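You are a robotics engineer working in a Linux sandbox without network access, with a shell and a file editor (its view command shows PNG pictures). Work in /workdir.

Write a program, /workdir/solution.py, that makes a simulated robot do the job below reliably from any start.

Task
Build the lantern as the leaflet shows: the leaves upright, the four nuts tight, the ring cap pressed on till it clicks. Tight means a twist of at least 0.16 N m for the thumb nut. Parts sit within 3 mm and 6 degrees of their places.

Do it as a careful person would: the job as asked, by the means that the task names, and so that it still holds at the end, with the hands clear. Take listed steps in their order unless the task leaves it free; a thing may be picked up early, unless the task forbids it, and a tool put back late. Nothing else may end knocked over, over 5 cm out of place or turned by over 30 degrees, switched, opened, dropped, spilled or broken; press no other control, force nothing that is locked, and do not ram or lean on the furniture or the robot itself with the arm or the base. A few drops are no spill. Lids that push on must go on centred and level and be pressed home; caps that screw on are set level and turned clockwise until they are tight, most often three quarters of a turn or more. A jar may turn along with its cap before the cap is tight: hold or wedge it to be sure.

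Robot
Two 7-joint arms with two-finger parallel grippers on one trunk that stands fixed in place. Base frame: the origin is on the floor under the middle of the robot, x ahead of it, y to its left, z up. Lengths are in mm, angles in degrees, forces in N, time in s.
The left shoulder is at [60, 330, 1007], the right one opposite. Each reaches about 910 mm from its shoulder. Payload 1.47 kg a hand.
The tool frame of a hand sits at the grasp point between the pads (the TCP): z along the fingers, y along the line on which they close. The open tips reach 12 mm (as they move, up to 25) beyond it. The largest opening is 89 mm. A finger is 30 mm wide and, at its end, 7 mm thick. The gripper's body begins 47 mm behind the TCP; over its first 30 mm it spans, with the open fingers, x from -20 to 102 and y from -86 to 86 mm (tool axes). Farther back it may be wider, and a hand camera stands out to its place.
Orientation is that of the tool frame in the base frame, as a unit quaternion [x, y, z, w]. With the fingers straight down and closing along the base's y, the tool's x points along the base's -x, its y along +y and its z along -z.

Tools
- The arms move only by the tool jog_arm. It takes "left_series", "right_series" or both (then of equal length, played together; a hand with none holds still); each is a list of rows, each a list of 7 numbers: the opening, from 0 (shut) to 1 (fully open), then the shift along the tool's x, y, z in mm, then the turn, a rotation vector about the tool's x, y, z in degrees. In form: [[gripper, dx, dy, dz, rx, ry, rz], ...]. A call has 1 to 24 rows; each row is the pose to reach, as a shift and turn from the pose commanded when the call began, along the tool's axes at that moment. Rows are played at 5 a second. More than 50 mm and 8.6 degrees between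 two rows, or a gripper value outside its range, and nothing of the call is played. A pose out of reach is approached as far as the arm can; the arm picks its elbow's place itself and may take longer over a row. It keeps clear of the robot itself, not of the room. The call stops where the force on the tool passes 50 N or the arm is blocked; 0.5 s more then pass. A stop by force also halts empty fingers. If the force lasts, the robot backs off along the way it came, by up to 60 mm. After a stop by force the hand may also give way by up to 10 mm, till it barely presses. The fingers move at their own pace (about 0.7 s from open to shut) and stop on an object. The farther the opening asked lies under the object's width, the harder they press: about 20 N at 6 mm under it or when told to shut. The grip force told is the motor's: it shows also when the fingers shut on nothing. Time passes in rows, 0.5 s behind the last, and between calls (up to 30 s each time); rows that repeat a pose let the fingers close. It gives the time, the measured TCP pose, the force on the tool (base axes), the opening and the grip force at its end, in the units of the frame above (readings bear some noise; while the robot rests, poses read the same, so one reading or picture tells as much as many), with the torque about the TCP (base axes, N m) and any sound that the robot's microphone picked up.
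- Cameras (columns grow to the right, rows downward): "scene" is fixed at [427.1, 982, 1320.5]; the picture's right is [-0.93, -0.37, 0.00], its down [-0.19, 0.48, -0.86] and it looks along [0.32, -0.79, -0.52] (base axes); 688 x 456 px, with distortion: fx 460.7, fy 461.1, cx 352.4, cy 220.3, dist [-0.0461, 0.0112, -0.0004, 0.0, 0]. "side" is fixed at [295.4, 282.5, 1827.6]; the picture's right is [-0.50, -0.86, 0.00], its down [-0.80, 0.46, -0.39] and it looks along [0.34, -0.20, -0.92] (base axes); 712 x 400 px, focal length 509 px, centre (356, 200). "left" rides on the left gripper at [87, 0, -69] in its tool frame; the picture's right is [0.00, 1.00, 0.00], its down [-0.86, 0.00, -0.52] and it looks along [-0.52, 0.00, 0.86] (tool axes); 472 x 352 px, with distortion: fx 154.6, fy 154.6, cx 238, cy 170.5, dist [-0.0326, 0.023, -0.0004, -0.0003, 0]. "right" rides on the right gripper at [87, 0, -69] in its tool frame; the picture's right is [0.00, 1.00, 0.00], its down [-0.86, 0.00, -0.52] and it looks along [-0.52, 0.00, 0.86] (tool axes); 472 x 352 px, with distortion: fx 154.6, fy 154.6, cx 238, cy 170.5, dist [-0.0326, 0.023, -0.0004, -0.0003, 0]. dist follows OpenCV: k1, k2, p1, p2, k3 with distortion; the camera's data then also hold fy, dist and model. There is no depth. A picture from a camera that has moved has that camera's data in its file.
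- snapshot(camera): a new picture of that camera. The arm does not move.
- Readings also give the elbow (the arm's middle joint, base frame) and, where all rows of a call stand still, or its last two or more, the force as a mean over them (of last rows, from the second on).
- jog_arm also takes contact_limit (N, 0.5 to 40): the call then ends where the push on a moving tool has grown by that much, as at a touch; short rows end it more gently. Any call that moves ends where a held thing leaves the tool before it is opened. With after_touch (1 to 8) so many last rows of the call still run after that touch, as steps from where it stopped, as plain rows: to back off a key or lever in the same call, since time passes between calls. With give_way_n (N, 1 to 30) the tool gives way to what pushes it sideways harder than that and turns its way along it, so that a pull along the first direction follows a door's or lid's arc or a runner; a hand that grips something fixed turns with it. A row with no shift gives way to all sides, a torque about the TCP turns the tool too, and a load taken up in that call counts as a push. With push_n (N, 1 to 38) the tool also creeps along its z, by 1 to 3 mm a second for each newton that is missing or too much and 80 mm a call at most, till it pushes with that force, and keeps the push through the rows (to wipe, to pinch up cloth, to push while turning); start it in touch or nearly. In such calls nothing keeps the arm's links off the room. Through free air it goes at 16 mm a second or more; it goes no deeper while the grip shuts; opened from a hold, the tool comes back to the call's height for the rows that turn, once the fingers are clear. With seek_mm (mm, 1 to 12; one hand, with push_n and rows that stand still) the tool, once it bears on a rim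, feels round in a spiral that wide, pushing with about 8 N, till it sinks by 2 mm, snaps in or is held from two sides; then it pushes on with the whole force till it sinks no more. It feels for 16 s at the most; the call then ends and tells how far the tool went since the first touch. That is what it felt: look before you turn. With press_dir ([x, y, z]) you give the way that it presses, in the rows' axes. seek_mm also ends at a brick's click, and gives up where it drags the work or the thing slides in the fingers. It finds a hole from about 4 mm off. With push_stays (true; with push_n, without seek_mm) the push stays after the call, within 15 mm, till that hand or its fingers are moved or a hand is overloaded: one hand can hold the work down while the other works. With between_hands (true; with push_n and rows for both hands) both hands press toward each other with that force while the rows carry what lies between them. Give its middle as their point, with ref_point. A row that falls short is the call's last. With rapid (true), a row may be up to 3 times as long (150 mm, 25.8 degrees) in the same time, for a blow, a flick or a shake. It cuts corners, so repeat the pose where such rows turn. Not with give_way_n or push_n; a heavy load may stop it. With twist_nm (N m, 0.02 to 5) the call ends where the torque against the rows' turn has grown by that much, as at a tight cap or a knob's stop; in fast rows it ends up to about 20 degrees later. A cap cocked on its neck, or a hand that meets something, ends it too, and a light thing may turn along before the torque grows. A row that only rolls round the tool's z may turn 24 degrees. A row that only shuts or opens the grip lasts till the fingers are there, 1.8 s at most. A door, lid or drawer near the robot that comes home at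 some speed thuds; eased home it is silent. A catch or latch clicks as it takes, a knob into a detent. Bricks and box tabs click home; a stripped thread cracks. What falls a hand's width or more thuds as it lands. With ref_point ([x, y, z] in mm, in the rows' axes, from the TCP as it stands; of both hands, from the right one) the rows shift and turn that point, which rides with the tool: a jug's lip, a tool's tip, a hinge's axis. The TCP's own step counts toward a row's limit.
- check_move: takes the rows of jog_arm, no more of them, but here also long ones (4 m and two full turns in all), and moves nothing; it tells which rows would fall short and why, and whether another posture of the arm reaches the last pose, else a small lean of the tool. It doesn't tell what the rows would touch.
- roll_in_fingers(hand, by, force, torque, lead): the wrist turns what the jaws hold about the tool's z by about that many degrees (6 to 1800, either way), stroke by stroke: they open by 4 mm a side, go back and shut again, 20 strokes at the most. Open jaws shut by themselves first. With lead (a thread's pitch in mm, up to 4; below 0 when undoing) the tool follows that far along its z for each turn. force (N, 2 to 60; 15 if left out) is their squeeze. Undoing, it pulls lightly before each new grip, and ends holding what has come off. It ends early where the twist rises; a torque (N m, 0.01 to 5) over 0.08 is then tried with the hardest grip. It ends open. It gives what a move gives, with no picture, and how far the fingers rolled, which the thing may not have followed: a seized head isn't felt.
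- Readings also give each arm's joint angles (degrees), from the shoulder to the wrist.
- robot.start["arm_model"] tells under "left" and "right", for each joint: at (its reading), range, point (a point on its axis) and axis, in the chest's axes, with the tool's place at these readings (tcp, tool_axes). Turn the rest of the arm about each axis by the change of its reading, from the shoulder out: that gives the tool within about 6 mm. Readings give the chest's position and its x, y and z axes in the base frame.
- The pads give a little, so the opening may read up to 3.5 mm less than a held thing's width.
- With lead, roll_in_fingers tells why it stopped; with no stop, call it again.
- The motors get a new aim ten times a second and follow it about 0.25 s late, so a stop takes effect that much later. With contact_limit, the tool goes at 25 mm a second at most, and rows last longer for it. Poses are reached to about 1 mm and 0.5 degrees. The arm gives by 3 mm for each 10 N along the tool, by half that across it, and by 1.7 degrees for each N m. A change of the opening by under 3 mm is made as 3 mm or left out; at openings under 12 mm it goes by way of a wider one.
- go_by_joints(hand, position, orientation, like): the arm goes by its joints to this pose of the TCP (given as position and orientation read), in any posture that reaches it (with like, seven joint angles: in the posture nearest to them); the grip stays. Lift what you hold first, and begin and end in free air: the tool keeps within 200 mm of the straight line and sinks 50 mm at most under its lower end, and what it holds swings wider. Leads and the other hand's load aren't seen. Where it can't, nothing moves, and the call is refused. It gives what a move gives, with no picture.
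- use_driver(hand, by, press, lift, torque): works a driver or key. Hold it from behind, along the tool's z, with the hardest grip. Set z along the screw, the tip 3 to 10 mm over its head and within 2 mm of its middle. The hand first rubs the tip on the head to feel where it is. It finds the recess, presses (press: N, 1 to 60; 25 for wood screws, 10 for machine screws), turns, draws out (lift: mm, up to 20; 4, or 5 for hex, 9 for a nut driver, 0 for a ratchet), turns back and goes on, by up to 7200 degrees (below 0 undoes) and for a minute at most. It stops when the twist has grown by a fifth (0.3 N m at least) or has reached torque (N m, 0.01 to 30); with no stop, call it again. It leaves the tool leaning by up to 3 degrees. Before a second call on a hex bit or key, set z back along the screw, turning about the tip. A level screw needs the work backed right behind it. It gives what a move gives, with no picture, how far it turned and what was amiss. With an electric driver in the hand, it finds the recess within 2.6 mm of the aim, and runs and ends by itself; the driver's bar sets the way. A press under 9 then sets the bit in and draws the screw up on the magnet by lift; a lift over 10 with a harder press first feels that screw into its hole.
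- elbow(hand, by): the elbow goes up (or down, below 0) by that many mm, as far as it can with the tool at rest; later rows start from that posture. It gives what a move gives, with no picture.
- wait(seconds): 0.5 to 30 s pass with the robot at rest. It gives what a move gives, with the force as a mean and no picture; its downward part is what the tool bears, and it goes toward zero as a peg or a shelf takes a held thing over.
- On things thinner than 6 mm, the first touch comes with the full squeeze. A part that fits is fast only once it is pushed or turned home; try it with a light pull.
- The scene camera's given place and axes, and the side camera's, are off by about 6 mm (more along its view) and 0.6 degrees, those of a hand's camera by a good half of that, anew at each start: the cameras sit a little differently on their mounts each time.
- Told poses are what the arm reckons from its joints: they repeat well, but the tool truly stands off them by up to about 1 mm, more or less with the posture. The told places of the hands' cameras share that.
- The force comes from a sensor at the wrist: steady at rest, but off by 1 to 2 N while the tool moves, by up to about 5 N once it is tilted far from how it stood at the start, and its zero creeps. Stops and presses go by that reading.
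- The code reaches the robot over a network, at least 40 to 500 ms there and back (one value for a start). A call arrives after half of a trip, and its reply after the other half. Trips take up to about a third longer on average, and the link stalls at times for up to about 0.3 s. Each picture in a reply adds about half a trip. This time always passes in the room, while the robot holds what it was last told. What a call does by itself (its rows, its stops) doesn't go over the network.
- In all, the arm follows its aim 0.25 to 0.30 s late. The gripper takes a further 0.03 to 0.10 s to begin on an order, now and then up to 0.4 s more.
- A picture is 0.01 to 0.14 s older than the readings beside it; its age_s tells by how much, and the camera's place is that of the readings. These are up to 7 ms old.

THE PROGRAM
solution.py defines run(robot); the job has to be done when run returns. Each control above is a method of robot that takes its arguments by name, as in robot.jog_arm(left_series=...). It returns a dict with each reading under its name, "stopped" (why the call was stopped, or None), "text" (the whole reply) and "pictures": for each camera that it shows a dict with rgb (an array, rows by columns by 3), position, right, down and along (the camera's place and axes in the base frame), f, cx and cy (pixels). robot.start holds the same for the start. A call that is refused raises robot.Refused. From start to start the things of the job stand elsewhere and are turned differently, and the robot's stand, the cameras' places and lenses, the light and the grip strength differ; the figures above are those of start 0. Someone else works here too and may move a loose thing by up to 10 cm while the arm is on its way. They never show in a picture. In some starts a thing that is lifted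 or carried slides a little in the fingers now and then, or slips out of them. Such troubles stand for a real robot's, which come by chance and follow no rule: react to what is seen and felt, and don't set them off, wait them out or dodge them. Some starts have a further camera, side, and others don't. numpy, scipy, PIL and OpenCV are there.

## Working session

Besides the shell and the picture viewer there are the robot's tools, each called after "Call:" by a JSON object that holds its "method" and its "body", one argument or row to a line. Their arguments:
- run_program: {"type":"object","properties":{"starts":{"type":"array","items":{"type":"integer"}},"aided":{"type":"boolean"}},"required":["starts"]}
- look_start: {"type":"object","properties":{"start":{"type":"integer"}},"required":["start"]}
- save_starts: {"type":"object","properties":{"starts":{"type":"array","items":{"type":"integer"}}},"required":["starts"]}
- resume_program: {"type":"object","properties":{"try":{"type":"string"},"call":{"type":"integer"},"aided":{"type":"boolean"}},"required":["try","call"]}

Start 0 reads:
t: 0.0
left_position: [365.2, 140.6, 1079.3]
left_orientation: [-0.001, 1.0, 0.0, 0.0]
left_contact_force: [0.0, 0.0, 0.0]
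left_moment: [0.0, 0.0, 0.0]
left_grip_width: 88.8
left_gripper_force: 0.0
left_joint angles: [61.3, -25.6, -23.1, 120.9, -9.8, 83.0, -138.4]
left_elbow: [38.2, 413.0, 1292.0]
right_position: [431.8, -166.2, 1072.8]
right_orientation: [0.0, 1.0, 0.0, 0.0]
right_contact_force: [0.0, 0.0, 0.0]
right_moment: [0.0, 0.0, 0.0]
right_grip_width: 88.8
right_gripper_force: 0.0
right_joint angles: [84.6, -24.1, -49.4, 113.6, -18.2, 83.0, -139.8]
right_elbow: [92.2, -421.9, 1287.9]
chest position: [-0.2, -0.0, 1007.0]
chest axes: [[1.0, 0.0004, 0.0], [-0.0004, 1.0, 0.0], [0.0, 0.0, 1.0]]
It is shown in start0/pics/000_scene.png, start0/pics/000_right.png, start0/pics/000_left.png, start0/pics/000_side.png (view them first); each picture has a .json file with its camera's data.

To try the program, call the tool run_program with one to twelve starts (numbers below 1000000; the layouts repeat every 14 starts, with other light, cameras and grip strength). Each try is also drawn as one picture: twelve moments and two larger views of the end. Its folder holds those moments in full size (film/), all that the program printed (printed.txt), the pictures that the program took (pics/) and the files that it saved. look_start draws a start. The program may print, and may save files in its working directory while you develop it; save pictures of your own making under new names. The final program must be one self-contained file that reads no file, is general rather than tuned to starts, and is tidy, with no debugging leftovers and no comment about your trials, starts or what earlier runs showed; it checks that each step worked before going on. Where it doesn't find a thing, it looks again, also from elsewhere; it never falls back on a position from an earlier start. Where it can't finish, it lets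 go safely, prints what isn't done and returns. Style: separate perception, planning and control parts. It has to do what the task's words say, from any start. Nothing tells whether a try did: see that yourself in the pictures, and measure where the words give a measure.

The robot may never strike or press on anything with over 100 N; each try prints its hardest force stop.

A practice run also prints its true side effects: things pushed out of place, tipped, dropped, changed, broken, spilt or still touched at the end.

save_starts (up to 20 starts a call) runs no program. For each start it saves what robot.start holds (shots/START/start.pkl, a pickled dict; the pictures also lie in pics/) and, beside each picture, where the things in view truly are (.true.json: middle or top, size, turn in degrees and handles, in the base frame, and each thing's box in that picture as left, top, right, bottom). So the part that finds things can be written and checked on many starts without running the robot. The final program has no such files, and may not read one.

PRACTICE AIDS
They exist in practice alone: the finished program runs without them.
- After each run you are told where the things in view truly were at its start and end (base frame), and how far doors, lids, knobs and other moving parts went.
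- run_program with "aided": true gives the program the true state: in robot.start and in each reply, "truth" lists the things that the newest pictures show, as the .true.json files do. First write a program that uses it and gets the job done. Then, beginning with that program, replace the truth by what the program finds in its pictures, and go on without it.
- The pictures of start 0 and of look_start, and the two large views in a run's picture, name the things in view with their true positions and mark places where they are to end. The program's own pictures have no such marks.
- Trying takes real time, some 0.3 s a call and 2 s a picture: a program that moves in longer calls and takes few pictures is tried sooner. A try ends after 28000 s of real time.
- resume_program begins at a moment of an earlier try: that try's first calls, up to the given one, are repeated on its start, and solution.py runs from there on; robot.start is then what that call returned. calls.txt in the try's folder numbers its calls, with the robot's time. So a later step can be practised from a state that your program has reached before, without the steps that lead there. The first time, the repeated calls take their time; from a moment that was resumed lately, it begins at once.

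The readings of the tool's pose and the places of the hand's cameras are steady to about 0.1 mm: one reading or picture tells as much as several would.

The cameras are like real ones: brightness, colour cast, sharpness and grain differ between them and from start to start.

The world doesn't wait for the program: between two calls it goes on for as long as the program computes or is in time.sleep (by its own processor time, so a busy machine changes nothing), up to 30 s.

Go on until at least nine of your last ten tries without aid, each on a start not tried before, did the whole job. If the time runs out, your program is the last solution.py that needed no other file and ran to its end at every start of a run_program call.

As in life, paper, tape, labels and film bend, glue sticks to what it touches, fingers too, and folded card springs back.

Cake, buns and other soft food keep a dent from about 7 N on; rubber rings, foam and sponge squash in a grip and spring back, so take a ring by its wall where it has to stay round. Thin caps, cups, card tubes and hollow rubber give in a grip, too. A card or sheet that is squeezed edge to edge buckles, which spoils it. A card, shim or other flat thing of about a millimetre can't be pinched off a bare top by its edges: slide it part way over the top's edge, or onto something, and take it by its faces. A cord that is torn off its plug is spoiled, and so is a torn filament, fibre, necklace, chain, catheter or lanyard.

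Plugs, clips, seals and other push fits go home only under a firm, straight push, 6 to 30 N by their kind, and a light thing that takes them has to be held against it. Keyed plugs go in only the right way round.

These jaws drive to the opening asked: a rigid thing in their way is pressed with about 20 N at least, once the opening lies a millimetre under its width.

```bash
cd /workdir; ls -laR . | head -50; cat start0/pics/*.json; nproc; free -g; python3 -c "import cv2, numpy, scipy; print(cv2.__version__, numpy.__version__, scipy.__version__)"; pip list 2>/dev/null
```

```text
.:
total 16
drwxr-xr-x  4 agent agent 4096 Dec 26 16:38 .
drwxr-xr-x 22 root  root  4096 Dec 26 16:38 ..
drwxr-xr-x  2 agent agent 4096 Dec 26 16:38 pics
drwxr-xr-x  3 agent agent 4096 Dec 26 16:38 start0

./pics:
total 8
drwxr-xr-x 2 agent agent 4096 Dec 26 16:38 .
drwxr-xr-x 4 agent agent 4096 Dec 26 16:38 ..

./start0:
total 12
drwxr-xr-x 3 agent agent 4096 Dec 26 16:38 .
drwxr-xr-x 4 agent agent 4096 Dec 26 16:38 ..
drwxr-xr-x 2 agent agent 4096 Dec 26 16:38 pics

./start0/pics:
total 1308
drwxr-xr-x 2 agent agent   4096 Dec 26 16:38 .
drwxr-xr-x 3 agent agent   4096 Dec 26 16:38 ..
-rw-r--r-- 1 agent agent    273 Jan  1  1970 000_left.json
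-rw-r--r-- 1 agent agent 218190 Jan  1  1970 000_left.png
-rw-r--r-- 1 agent agent    271 Jan  1  1970 000_right.json
-rw-r--r-- 1 agent agent 263165 Jan  1  1970 000_right.png
-rw-r--r-- 1 agent agent    272 Jan  1  1970 000_scene.json
-rw-r--r-- 1 agent agent 395947 Jan  1  1970 000_scene.png
-rw-r--r-- 1 agent agent    196 Jan  1  1970 000_side.json
-rw-r--r-- 1 agent agent 428693 Jan  1  1970 000_side.png
{"position": [278.7, 141.1, 1148.3], "right": [-0.0013, 1.0, -0.0002], "down": [0.8553, 0.0012, 0.5181], "along": [0.5181, 0.0005, -0.8553], "f": 154.6, "cx": 238.0, "cy": 170.5, "fy": 154.6, "dist": [-0.0326, 0.023, -0.0004, -0.0003, 0], "model": "radial", "age_s": 0.045}{"position": [344.6, -165.7, 1142.2], "right": [0.0006, 1.0, 0.0007], "down": [0.8554, -0.0008, 0.518], "along": [0.518, 0.0003, -0.8554], "f": 154.6, "cx": 238.0, "cy": 170.5, "fy": 154.6, "dist": [-0.0326, 0.023, -0.0004, -0.0003, 0], "model": "radial", "age_s": 0.029}{"position": [427.1, 982.0, 1320.5], "right": [-0.9277, -0.3732, 0.0], "down": [-0.1927, 0.479, -0.8564], "along": [0.3196, -0.7945, -0.5163], "f": 460.7, "cx": 352.4, "cy": 220.3, "fy": 461.1, "dist": [-0.0461, 0.0112, -0.0004, 0.0, 0], "model": "radial", "age_s": 0.034}{"position": [295.4, 282.5, 1827.6], "right": [-0.5037, -0.8639, 0.0], "down": [-0.7956, 0.4639, -0.3897], "along": [0.3367, -0.1963, -0.9209], "f": 508.9, "cx": 356.0, "cy": 200.0, "age_s": 0.04}2
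               total        used        free      shared  buff/cache   available
Mem:               3           0           3           0           0           3
Swap:              0           0           0
4.12.0 2.3.5 1.16.1
```

View /workdir/start0/pics/000_scene.png

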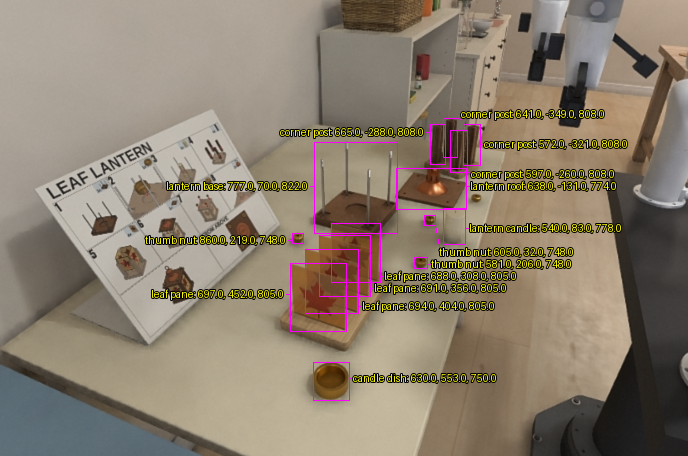

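View /workdir/start0/pics/000_side.png

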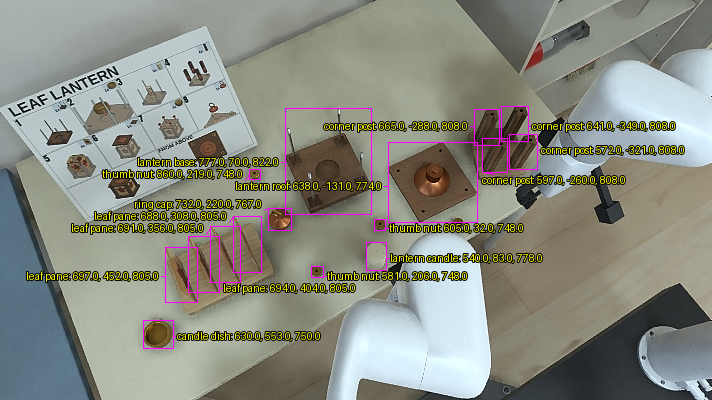

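View /workdir/start0/pics/000_left.png

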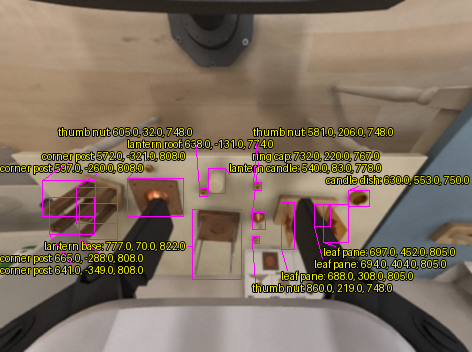

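View /workdir/start0/pics/000_right.png

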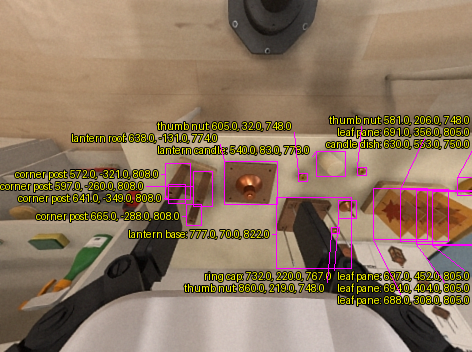

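Call:
{"method": "save_starts", "body": {
  "starts": [0,1,2,3,4,5,6,7,8,9,10,11,12,13]
}}

```text
shots/0: start.pkl, pics/000_scene.true.json, pics/000_right.true.json, pics/000_left.true.json, pics/000_side.true.json
shots/1: start.pkl, pics/000_scene.true.json, pics/000_right.true.json, pics/000_left.true.json, pics/000_side.true.json
shots/2: start.pkl, pics/000_scene.true.json, pics/000_right.true.json, pics/000_left.true.json, pics/000_side.true.json
shots/3: start.pkl, pics/000_scene.true.json, pics/000_right.true.json, pics/000_left.true.json, pics/000_side.true.json
shots/4: start.pkl, pics/000_scene.true.json, pics/000_right.true.json, pics/000_left.true.json, pics/000_side.true.json
shots/5: start.pkl, pics/000_scene.true.json, pics/000_right.true.json, pics/000_left.true.json, pics/000_side.true.json
shots/6: start.pkl, pics/000_scene.true.json, pics/000_right.true.json, pics/000_left.true.json, pics/000_side.true.json
shots/7: start.pkl, pics/000_scene.true.json, pics/000_right.true.json, pics/000_left.true.json, pics/000_side.true.json
shots/8: start.pkl, pics/000_scene.true.json, pics/000_right.true.json, pics/000_left.true.json, pics/000_side.true.json
shots/9: start.pkl, pics/000_scene.true.json, pics/000_right.true.json, pics/000_left.true.json, pics/000_side.true.json
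shots/10: start.pkl, pics/000_scene.true.json, pics/000_right.true.json, pics/000_left.true.json, pics/000_side.true.json
shots/11: start.pkl, pics/000_scene.true.json, pics/000_right.true.json, pics/000_left.true.json, pics/000_side.true.json
shots/12: start.pkl, pics/000_scene.true.json, pics/000_right.true.json, pics/000_left.true.json, pics/000_side.true.json
shots/13: start.pkl, pics/000_scene.true.json, pics/000_right.true.json, pics/000_left.true.json, pics/000_side.true.json
```

```bash
cd /workdir; ls -R shots/0; python3 -c "
import pickle,json
s=pickle.load(open('shots/0/start.pkl','rb'))
for k,v in s.items():
    if k=='pictures':
        for c,p in v.items():
            print(c,{a:(b.shape if a=='rgb' else b) for a,b in p.items()})
    else: print(k,v)
"; cat shots/0/pics/000_side.true.json; echo; cat shots/0/pics/000_scene.true.json
```

```text
shots/0:
pics
start.pkl

shots/0/pics:
000_left.json
000_left.png
000_left.true.json
000_right.json
000_right.png
000_right.true.json
000_scene.json
000_scene.png
000_scene.true.json
000_side.json
000_side.png
000_side.true.json
stopped None
text t: 0.0
left_position: [365.2, 140.6, 1079.3]
left_orientation: [-0.001, 1.0, 0.0, 0.0]
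left_contact_force: [0.0, 0.0, 0.0]
left_moment: [0.0, 0.0, 0.0]
left_grip_width: 88.8
left_gripper_force: 0.0
left_joint angles: [61.3, -25.6, -23.1, 120.9, -9.8, 83.0, -138.4]
left_elbow: [38.2, 413.0, 1292.0]
right_position: [431.8, -166.2, 1072.8]
right_orientation: [0.0, 1.0, 0.0, 0.0]
right_contact_force: [0.0, 0.0, 0.0]
right_moment: [0.0, 0.0, 0.0]
right_grip_width: 88.8
right_gripper_force: 0.0
right_joint angles: [84.6, -24.1, -49.4, 113.6, -18.2, 83.0, -139.8]
right_elbow: [92.2, -421.9, 1287.9]
chest position: [-0.2, -0.0, 1007.0]
chest axes: [[1.0, 0.0004, 0.0], [-0.0004, 1.0, 0.0], [0.0, 0.0, 1.0]]
t 0.0
left_position [365.2, 140.6, 1079.3]
left_orientation [-0.001, 1.0, 0.0, 0.0]
left_contact_force [0.0, 0.0, 0.0]
left_moment [0.0, 0.0, 0.0]
left_grip_width 88.8
left_gripper_force 0.0
left_joint angles [61.3, -25.6, -23.1, 120.9, -9.8, 83.0, -138.4]
left_elbow [38.2, 413.0, 1292.0]
right_position [431.8, -166.2, 1072.8]
right_orientation [0.0, 1.0, 0.0, 0.0]
right_contact_force [0.0, 0.0, 0.0]
right_moment [0.0, 0.0, 0.0]
right_grip_width 88.8
right_gripper_force 0.0
right_joint angles [84.6, -24.1, -49.4, 113.6, -18.2, 83.0, -139.8]
right_elbow [92.2, -421.9, 1287.9]
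chest position [-0.2, -0.0, 1007.0]
chest axes [[1.0, 0.0004, 0.0], [-0.0004, 1.0, 0.0], [0.0, 0.0, 1.0]]
scene {'position': array([ 427.1,  982. , 1320.5]), 'right': array([-0.9277, -0.3732,  0.    ]), 'down': array([-0.1927,  0.479 , -0.8564]), 'along': array([ 0.3196, -0.7945, -0.5163]), 'f': 460.7, 'cx': 352.4, 'cy': 220.3, 'fy': 461.1, 'dist': array([-0.0461,  0.0112, -0.0004,  0.    ,  0.    ]), 'model': 'radial', 'age_s': 0.034, 'rgb': (456, 688, 3)}
right {'position': array([ 344.6, -165.7, 1142.2]), 'right': array([6.e-04, 1.e+00, 7.e-04]), 'down': array([ 8.554e-01, -8.000e-04,  5.180e-01]), 'along': array([ 5.180e-01,  3.000e-04, -8.554e-01]), 'f': 154.6, 'cx': 238.0, 'cy': 170.5, 'fy': 154.6, 'dist': array([-0.0326,  0.023 , -0.0004, -0.0003,  0.    ]), 'model': 'radial', 'age_s': 0.029, 'rgb': (352, 472, 3)}
left {'position': array([ 278.7,  141.1, 1148.3]), 'right': array([-1.3e-03,  1.0e+00, -2.0e-04]), 'down': array([0.8553, 0.0012, 0.5181]), 'along': array([ 5.181e-01,  5.000e-04, -8.553e-01]), 'f': 154.6, 'cx': 238.0, 'cy': 170.5, 'fy': 154.6, 'dist': array([-0.0326,  0.023 , -0.0004, -0.0003,  0.    ]), 'model': 'radial', 'age_s': 0.045, 'rgb': (352, 472, 3)}
side {'position': array([ 295.4,  282.5, 1827.6]), 'right': array([-0.5037, -0.8639,  0.    ]), 'down': array([-0.7956,  0.4639, -0.3897]), 'along': array([ 0.3367, -0.1963, -0.9209]), 'f': 508.9, 'cx': 356.0, 'cy': 200.0, 'age_s': 0.04, 'rgb': (400, 712, 3)}
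arm_model {'left': {'at': [61.31, -25.55, -23.06, 120.88, -9.79, 82.96, -138.44], 'range': [[-175.0, 175.0], [-116.0, 118.0], [-175.0, 175.0], [-3.0, 181.0], [-175.0, 175.0], [-95.0, 178.0], [-175.0, 175.0]], 'point': [[60.0, 330.0, 0.0], [60.0, 330.0, 0.0], [-0.7, 440.9, 264.3], [38.3, 412.5, 285.2], [308.6, 190.9, 319.1], [308.6, 190.9, 319.1], [365.5, 140.5, 222.1]], 'axis': [[0.0, 0.0, -1.0], [0.8773, 0.48, 0.0], [0.2071, -0.3784, -0.9022], [0.6375, 0.7517, -0.169], [-0.7432, 0.6578, 0.1223], [0.6628, 0.7488, -0.0003], [0.0001, 0.0003, 1.0]], 'slides': [False, False, False, False, False, False, False], 'tcp': [365.5, 140.5, 72.3], 'tool_axes': [[-1.0, -0.0008, 0.0001], [-0.0008, 1.0, -0.0003], [-0.0001, -0.0003, -1.0]]}, 'right': {'at': [84.62, -24.11, -49.37, 113.61, -18.2, 82.98, -139.82], 'range': [[-175.0, 175.0], [-116.0, 118.0], [-175.0, 175.0], [-3.0, 181.0], [-175.0, 175.0], [-95.0, 178.0], [-175.0, 175.0]], 'point': [[60.0, -330.0, 0.0], [60.0, -330.0, 0.0], [48.8, -449.1, 267.4], [91.4, -421.8, 281.4], [373.7, -215.3, 312.7], [373.7, -215.3, 312.7], [431.8, -166.3, 215.8]], 'axis': [[0.0, 0.0, 1.0], [-0.9956, 0.0937, 0.0], [-0.0383, -0.4066, 0.9128], [-0.5834, 0.7507, 0.31], [0.7587, 0.6399, -0.1219], [-0.6447, 0.7644, 0.0], [0.0002, 0.0002, -1.0]], 'slides': [False, False, False, False, False, False, False], 'tcp': [431.8, -166.3, 66.0], 'tool_axes': [[-1.0, 0.0006, -0.0002], [0.0006, 1.0, 0.0002], [0.0002, 0.0002, -1.0]]}}
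{"time_s": 0.0, "things": [{"name": "lantern base", "centre": [777.0, 70.0, 822.0], "size": [154.0, 154.0, 163.0], "yaw": 174.0, "tilt": 0, "foot_top_z": [740.0, 903.0], "box": [285, 108, 371, 214]}, {"name": "candle dish", "centre": [630.0, 553.0, 750.0], "size": [54.0, 54.0, 20.0], "yaw": 82.0, "tilt": 0, "foot_top_z": [740.0, 760.0], "box": [143, 320, 173, 348]}, {"name": "lantern candle", "centre": [540.0, 83.0, 778.0], "size": [42.0, 42.0, 77.0], "yaw": -55.0, "tilt": 0, "foot_top_z": [740.0, 817.0], "box": [366, 242, 386, 270]}, {"name": "corner post", "centre": [597.0, -260.0, 808.0], "size": [24.0, 24.0, 125.0], "yaw": 68.0, "tilt": 0, "foot_top_z": [746.0, 871.0], "box": [482, 138, 507, 172]}, {"name": "leaf pane", "centre": [697.0, 452.0, 805.0], "size": [99.0, 3.0, 119.0], "yaw": -3.0, "tilt": 1, "foot_top_z": [746.0, 865.0], "box": [165, 247, 197, 302]}, {"name": "corner post", "centre": [572.0, -321.0, 808.0], "size": [24.0, 24.0, 125.0], "yaw": 68.0, "tilt": 0, "foot_top_z": [746.0, 871.0], "box": [509, 134, 537, 169]}, {"name": "leaf pane", "centre": [694.0, 404.0, 805.0], "size": [99.0, 3.0, 119.0], "yaw": -3.0, "tilt": 1, "foot_top_z": [746.0, 865.0], "box": [188, 236, 219, 292]}, {"name": "corner post", "centre": [665.0, -288.0, 808.0], "size": [24.0, 24.0, 125.0], "yaw": 68.0, "tilt": 0, "foot_top_z": [746.0, 871.0], "box": [474, 109, 499, 145]}, {"name": "leaf pane", "centre": [691.0, 356.0, 805.0], "size": [99.0, 3.0, 119.0], "yaw": -3.0, "tilt": 1, "foot_top_z": [746.0, 865.0], "box": [210, 226, 240, 282]}, {"name": "corner post", "centre": [641.0, -349.0, 808.0], "size": [24.0, 24.0, 125.0], "yaw": 68.0, "tilt": 0, "foot_top_z": [746.0, 871.0], "box": [501, 106, 528, 141]}, {"name": "leaf pane", "centre": [688.0, 308.0, 805.0], "size": [99.0, 3.0,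 119.0], "yaw": -3.0, "tilt": 1, "foot_top_z": [746.0, 865.0], "box": [233, 216, 261, 272]}, {"name": "lantern roof", "centre": [638.0, -131.0, 774.0], "size": [154.0, 154.0, 68.0], "yaw": -93.0, "tilt": 0, "foot_top_z": [740.0, 808.0], "box": [388, 142, 477, 222]}, {"name": "ring cap", "centre": [732.0, 220.0, 767.0], "size": [50.0, 48.0, 55.0], "yaw": 34.0, "tilt": 0, "foot_top_z": [740.0, 795.0], "box": [268, 208, 291, 230]}, {"name": "thumb nut", "centre": [860.0, 219.0, 748.0], "size": [24.0, 23.0, 15.0], "yaw": -4.0, "tilt": 0, "foot_top_z": [740.0, 755.0], "box": [249, 169, 260, 179]}, {"name": "thumb nut", "centre": [581.0, 206.0, 748.0], "size": [24.0, 23.0, 15.0], "yaw": 79.0, "tilt": 0, "foot_top_z": [740.0, 755.0], "box": [311, 266, 323, 277]}, {"name": "thumb nut", "centre": [605.0, 32.0, 748.0], "size": [24.0, 23.0, 15.0], "yaw": 179.0, "tilt": 0, "foot_top_z": [740.0, 755.0], "box": [374, 219, 385, 230]}]}
{"time_s": 0.0, "things": [{"name": "lantern base", "centre": [777.0, 70.0, 822.0], "size": [154.0, 154.0, 163.0], "yaw": 174.0, "tilt": 0, "foot_top_z": [740.0, 903.0], "box": [314, 142, 397, 233]}, {"name": "candle dish", "centre": [630.0, 553.0, 750.0], "size": [54.0, 54.0, 20.0], "yaw": 82.0, "tilt": 0, "foot_top_z": [740.0, 760.0], "box": [313, 362, 349, 400]}, {"name": "lantern candle", "centre": [540.0, 83.0, 778.0], "size": [42.0, 42.0, 77.0], "yaw": -55.0, "tilt": 0, "foot_top_z": [740.0, 817.0], "box": [443, 208, 465, 244]}, {"name": "corner post", "centre": [597.0, -260.0, 808.0], "size": [24.0, 24.0, 125.0], "yaw": 68.0, "tilt": 0, "foot_top_z": [746.0, 871.0], "box": [450, 130, 467, 172]}, {"name": "leaf pane", "centre": [697.0, 452.0, 805.0], "size": [99.0, 3.0, 119.0], "yaw": -3.0, "tilt": 1, "foot_top_z": [746.0, 865.0], "box": [290, 263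, 346, 331]}, {"name": "corner post", "centre": [572.0, -321.0, 808.0], "size": [24.0, 24.0, 125.0], "yaw": 68.0, "tilt": 0, "foot_top_z": [746.0, 871.0], "box": [463, 124, 480, 165]}, {"name": "leaf pane", "centre": [694.0, 404.0, 805.0], "size": [99.0, 3.0, 119.0], "yaw": -3.0, "tilt": 1, "foot_top_z": [746.0, 865.0], "box": [305, 249, 358, 313]}, {"name": "corner post", "centre": [665.0, -288.0, 808.0], "size": [24.0, 24.0, 125.0], "yaw": 68.0, "tilt": 0, "foot_top_z": [746.0, 871.0], "box": [430, 124, 445, 164]}, {"name": "leaf pane", "centre": [691.0, 356.0, 805.0], "size": [99.0, 3.0, 119.0], "yaw": -3.0, "tilt": 1, "foot_top_z": [746.0, 865.0], "box": [319, 235, 370, 296]}, {"name": "corner post", "centre": [641.0, -349.0, 808.0], "size": [24.0, 24.0, 125.0], "yaw": 68.0, "tilt": 0, "foot_top_z": [746.0, 871.0], "box": [443, 118, 457, 157]}, {"name": "leaf pane", "centre": [688.0, 308.0, 805.0], "size": [99.0, 3.0, 119.0], "yaw": -3.0, "tilt": 1, "foot_top_z": [746.0, 865.0], "box": [331, 223, 380, 282]}, {"name": "lantern roof", "centre": [638.0, -131.0, 774.0], "size": [154.0, 154.0, 68.0], "yaw": -93.0, "tilt": 0, "foot_top_z": [740.0, 808.0], "box": [396, 168, 466, 209]}, {"name": "ring cap", "centre": [732.0, 220.0, 767.0], "size": [50.0, 48.0, 55.0], "yaw": 34.0, "tilt": 0, "foot_top_z": [740.0, 795.0]}, {"name": "thumb nut", "centre": [860.0, 219.0, 748.0], "size": [24.0, 23.0, 15.0], "yaw": -4.0, "tilt": 0, "foot_top_z": [740.0, 755.0], "box": [292, 233, 303, 243]}, {"name": "thumb nut", "centre": [581.0, 206.0, 748.0], "size": [24.0, 23.0, 15.0], "yaw": 79.0, "tilt": 0, "foot_top_z": [740.0, 755.0], "box": [414, 257, 427, 268]}, {"name": "thumb nut", "centre": [605.0, 32.0, 748.0], "size": [24.0, 23.0, 15.0], "yaw": 179.0, "tilt": 0, "foot_top_z": [740.0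, 755.0], "box": [424, 215, 435, 225]}]}
```

```bash
cd /workdir; mkdir -p dev view; cat > dev/mont.py <<'EOF'
import pickle, cv2, numpy as np, json, os
def load(i): return pickle.load(open(f'/workdir/shots/{i}/start.pkl','rb'))
if __name__=='__main__':
    for cam in ['scene','side']:
      for g,(a,b) in enumerate([(0,6),(6,12),(12,14)]):
        ims=[]
        for i in range(a,b):
            s=load(i)
            if cam in s['pictures']:
                im=cv2.resize(s['pictures'][cam]['rgb'],(688,456))[:,:,::-1].copy()
            else: im=np.zeros((456,688,3),np.uint8)
            cv2.putText(im,str(i),(5,25),0,1,(0,0,255),2)
            ims.append(im)
        rows=[np.hstack(ims[k:k+2]) for k in range(0,len(ims),2)]
        cv2.imwrite(f'view/m_{cam}_{g}.png',np.vstack(rows))
    for i in range(14):
        s=load(i)
        print(i,{c:(p['rgb'].shape[:2],p['f'],np.round(p['position']).tolist()) for c,p in s['pictures'].items()})
        print('   ',s['left_position'],s['right_position'],s['chest position'],s['chest axes'][0])
EOF
python3 dev/mont.py
```

```text
0 {'scene': ((456, 688), 460.7, [427.0, 982.0, 1320.0]), 'right': ((352, 472), 154.6, [345.0, -166.0, 1142.0]), 'left': ((352, 472), 154.6, [279.0, 141.0, 1148.0]), 'side': ((400, 712), 508.9, [295.0, 282.0, 1828.0])}
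    [365.2, 140.6, 1079.3] [431.8, -166.2, 1072.8] [-0.2, -0.0, 1007.0] [1.0, 0.0004, 0.0]
1 {'scene': ((456, 688), 601.1, [-43.0, 838.0, 1217.0]), 'right': ((352, 472), 154.6, [296.0, -79.0, 1126.0]), 'left': ((352, 472), 154.6, [292.0, 266.0, 1163.0]), 'side': ((400, 712), 549.5, [362.0, 89.0, 1856.0])}
    [379.3, 265.1, 1094.1] [383.5, -79.1, 1057.0] [-0.1, 0.0, 1007.0] [1.0, 0.0, 0.0]
2 {'scene': ((456, 688), 561.7, [443.0, 1007.0, 1142.0]), 'right': ((352, 472), 154.6, [324.0, -214.0, 1099.0]), 'left': ((352, 472), 154.6, [282.0, 133.0, 1154.0]), 'side': ((400, 712), 471.0, [760.0, 10.0, 1941.0])}
    [369.0, 133.7, 1084.9] [410.5, -214.5, 1029.6] [0.1, 0.1, 1007.2] [1.0, 0.0004, 0.0]
3 {'scene': ((456, 688), 525.3, [142.0, 888.0, 1271.0]), 'right': ((352, 472), 154.6, [344.0, -168.0, 1107.0]), 'left': ((352, 472), 154.6, [346.0, 166.0, 1131.0]), 'side': ((400, 712), 549.5, [317.0, 170.0, 1915.0])}
    [432.1, 165.3, 1062.3] [430.9, -167.9, 1037.8] [-0.0, 0.1, 1007.0] [1.0, 0.0004, 0.0]
4 {'scene': ((456, 688), 601.1, [-133.0, 1157.0, 1234.0]), 'right': ((352, 472), 154.6, [487.0, -312.0, 1091.0]), 'left': ((352, 472), 154.6, [356.0, 133.0, 1078.0]), 'side': ((400, 712), 467.6, [780.0, -13.0, 1950.0])}
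    [443.7, 132.3, 1009.0] [574.1, -311.7, 1022.2] [0.0, -0.1, 1007.0] [1.0, 0.0, 0.0]
5 {'scene': ((456, 688), 469.6, [291.0, 972.0, 1280.0]), 'right': ((352, 472), 154.6, [350.0, -156.0, 1067.0]), 'left': ((352, 472), 154.6, [323.0, 214.0, 1161.0]), 'side': ((400, 712), 549.5, [293.0, 210.0, 2217.0])}
    [410.1, 214.2, 1092.7] [436.5, -154.3, 998.0] [-0.0, -0.1, 1007.0] [1.0, 0.0004, 0.0]
6 {'scene': ((456, 688), 601.1, [3.0, -624.0, 1134.0]), 'right': ((352, 472), 154.6, [371.0, -72.0, 1085.0]), 'left': ((352, 472), 154.6, [331.0, 331.0, 1100.0]), 'side': ((400, 712), 499.4, [707.0, 162.0, 1942.0])}
    [418.0, 331.6, 1031.0] [457.3, -71.2, 1015.7] [0.1, -0.0, 1006.9] [1.0, 0.0004, 0.0]
7 {'scene': ((456, 688), 601.1, [4.0, -929.0, 1349.0]), 'right': ((352, 472), 154.6, [294.0, -87.0, 1150.0]), 'left': ((352, 472), 154.6, [462.0, 327.0, 1091.0]), 'side': ((400, 712), 540.0, [1022.0, 362.0, 2185.0])}
    [548.2, 327.0, 1022.5] [381.6, -88.1, 1081.7] [0.0, 0.1, 1006.9] [1.0, 0.0, 0.0]
8 {'scene': ((456, 688), 512.9, [260.0, 892.0, 1171.0]), 'right': ((352, 472), 154.6, [336.0, -190.0, 1134.0]), 'left': ((352, 472), 154.6, [320.0, 220.0, 1135.0]), 'side': ((400, 712), 549.5, [167.0, -26.0, 2195.0])}
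    [407.4, 219.5, 1066.0] [423.4, -188.7, 1064.9] [-0.1, 0.1, 1007.0] [1.0, 0.0004, 0.0]
9 {'scene': ((456, 688), 601.1, [-43.0, 872.0, 1072.0]), 'right': ((352, 472), 154.6, [300.0, -57.0, 1140.0]), 'left': ((352, 472), 154.6, [387.0, 268.0, 1077.0]), 'side': ((400, 712), 549.5, [374.0, 184.0, 1860.0])}
    [473.8, 267.7, 1007.9] [387.2, -56.9, 1071.4] [0.0, 0.1, 1007.1] [1.0, 0.0004, 0.0]
10 {'scene': ((456, 688), 601.1, [164.0, 914.0, 1129.0]), 'right': ((352, 472), 154.6, [360.0, -121.0, 1070.0]), 'left': ((352, 472), 154.6, [275.0, 149.0, 1154.0]), 'side': ((400, 712), 518.1, [342.0, -60.0, 1843.0])}
    [362.3, 148.6, 1085.6] [446.8, -120.3, 1001.2] [0.1, 0.0, 1007.0] [1.0, 0.0, 0.0]
11 {'scene': ((456, 688), 601.1, [4.0, 1298.0, 1292.0]), 'right': ((352, 472), 154.6, [300.0, -68.0, 1158.0]), 'left': ((352, 472), 154.6, [365.0, 275.0, 1077.0]), 'side': ((400, 712), 505.8, [352.0, 224.0, 1856.0])}
    [451.7, 275.2, 1008.6] [386.4, -67.1, 1088.7] [-0.0, -0.1, 1007.0] [1.0, 0.0, 0.0]
12 {'scene': ((456, 688), 562.5, [435.0, 906.0, 1273.0]), 'right': ((352, 472), 154.6, [338.0, -183.0, 1143.0]), 'left': ((352, 472), 154.6, [348.0, 158.0, 1116.0]), 'side': ((400, 712), 491.7, [337.0, 233.0, 1820.0])}
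    [435.0, 158.4, 1047.7] [425.0, -182.4, 1073.7] [0.2, 0.0, 1007.2] [1.0, 0.0004, 0.0]
13 {'scene': ((456, 688), 601.1, [-239.0, 1136.0, 1248.0]), 'right': ((352, 472), 154.6, [357.0, -232.0, 1069.0]), 'left': ((352, 472), 154.6, [263.0, 607.0, 1136.0]), 'side': ((400, 712), 546.1, [440.0, 43.0, 1990.0])}
    [349.5, 607.2, 1067.6] [443.7, -231.6, 999.8] [-0.0, 0.0, 1007.0] [1.0, 0.0004, 0.0]
```

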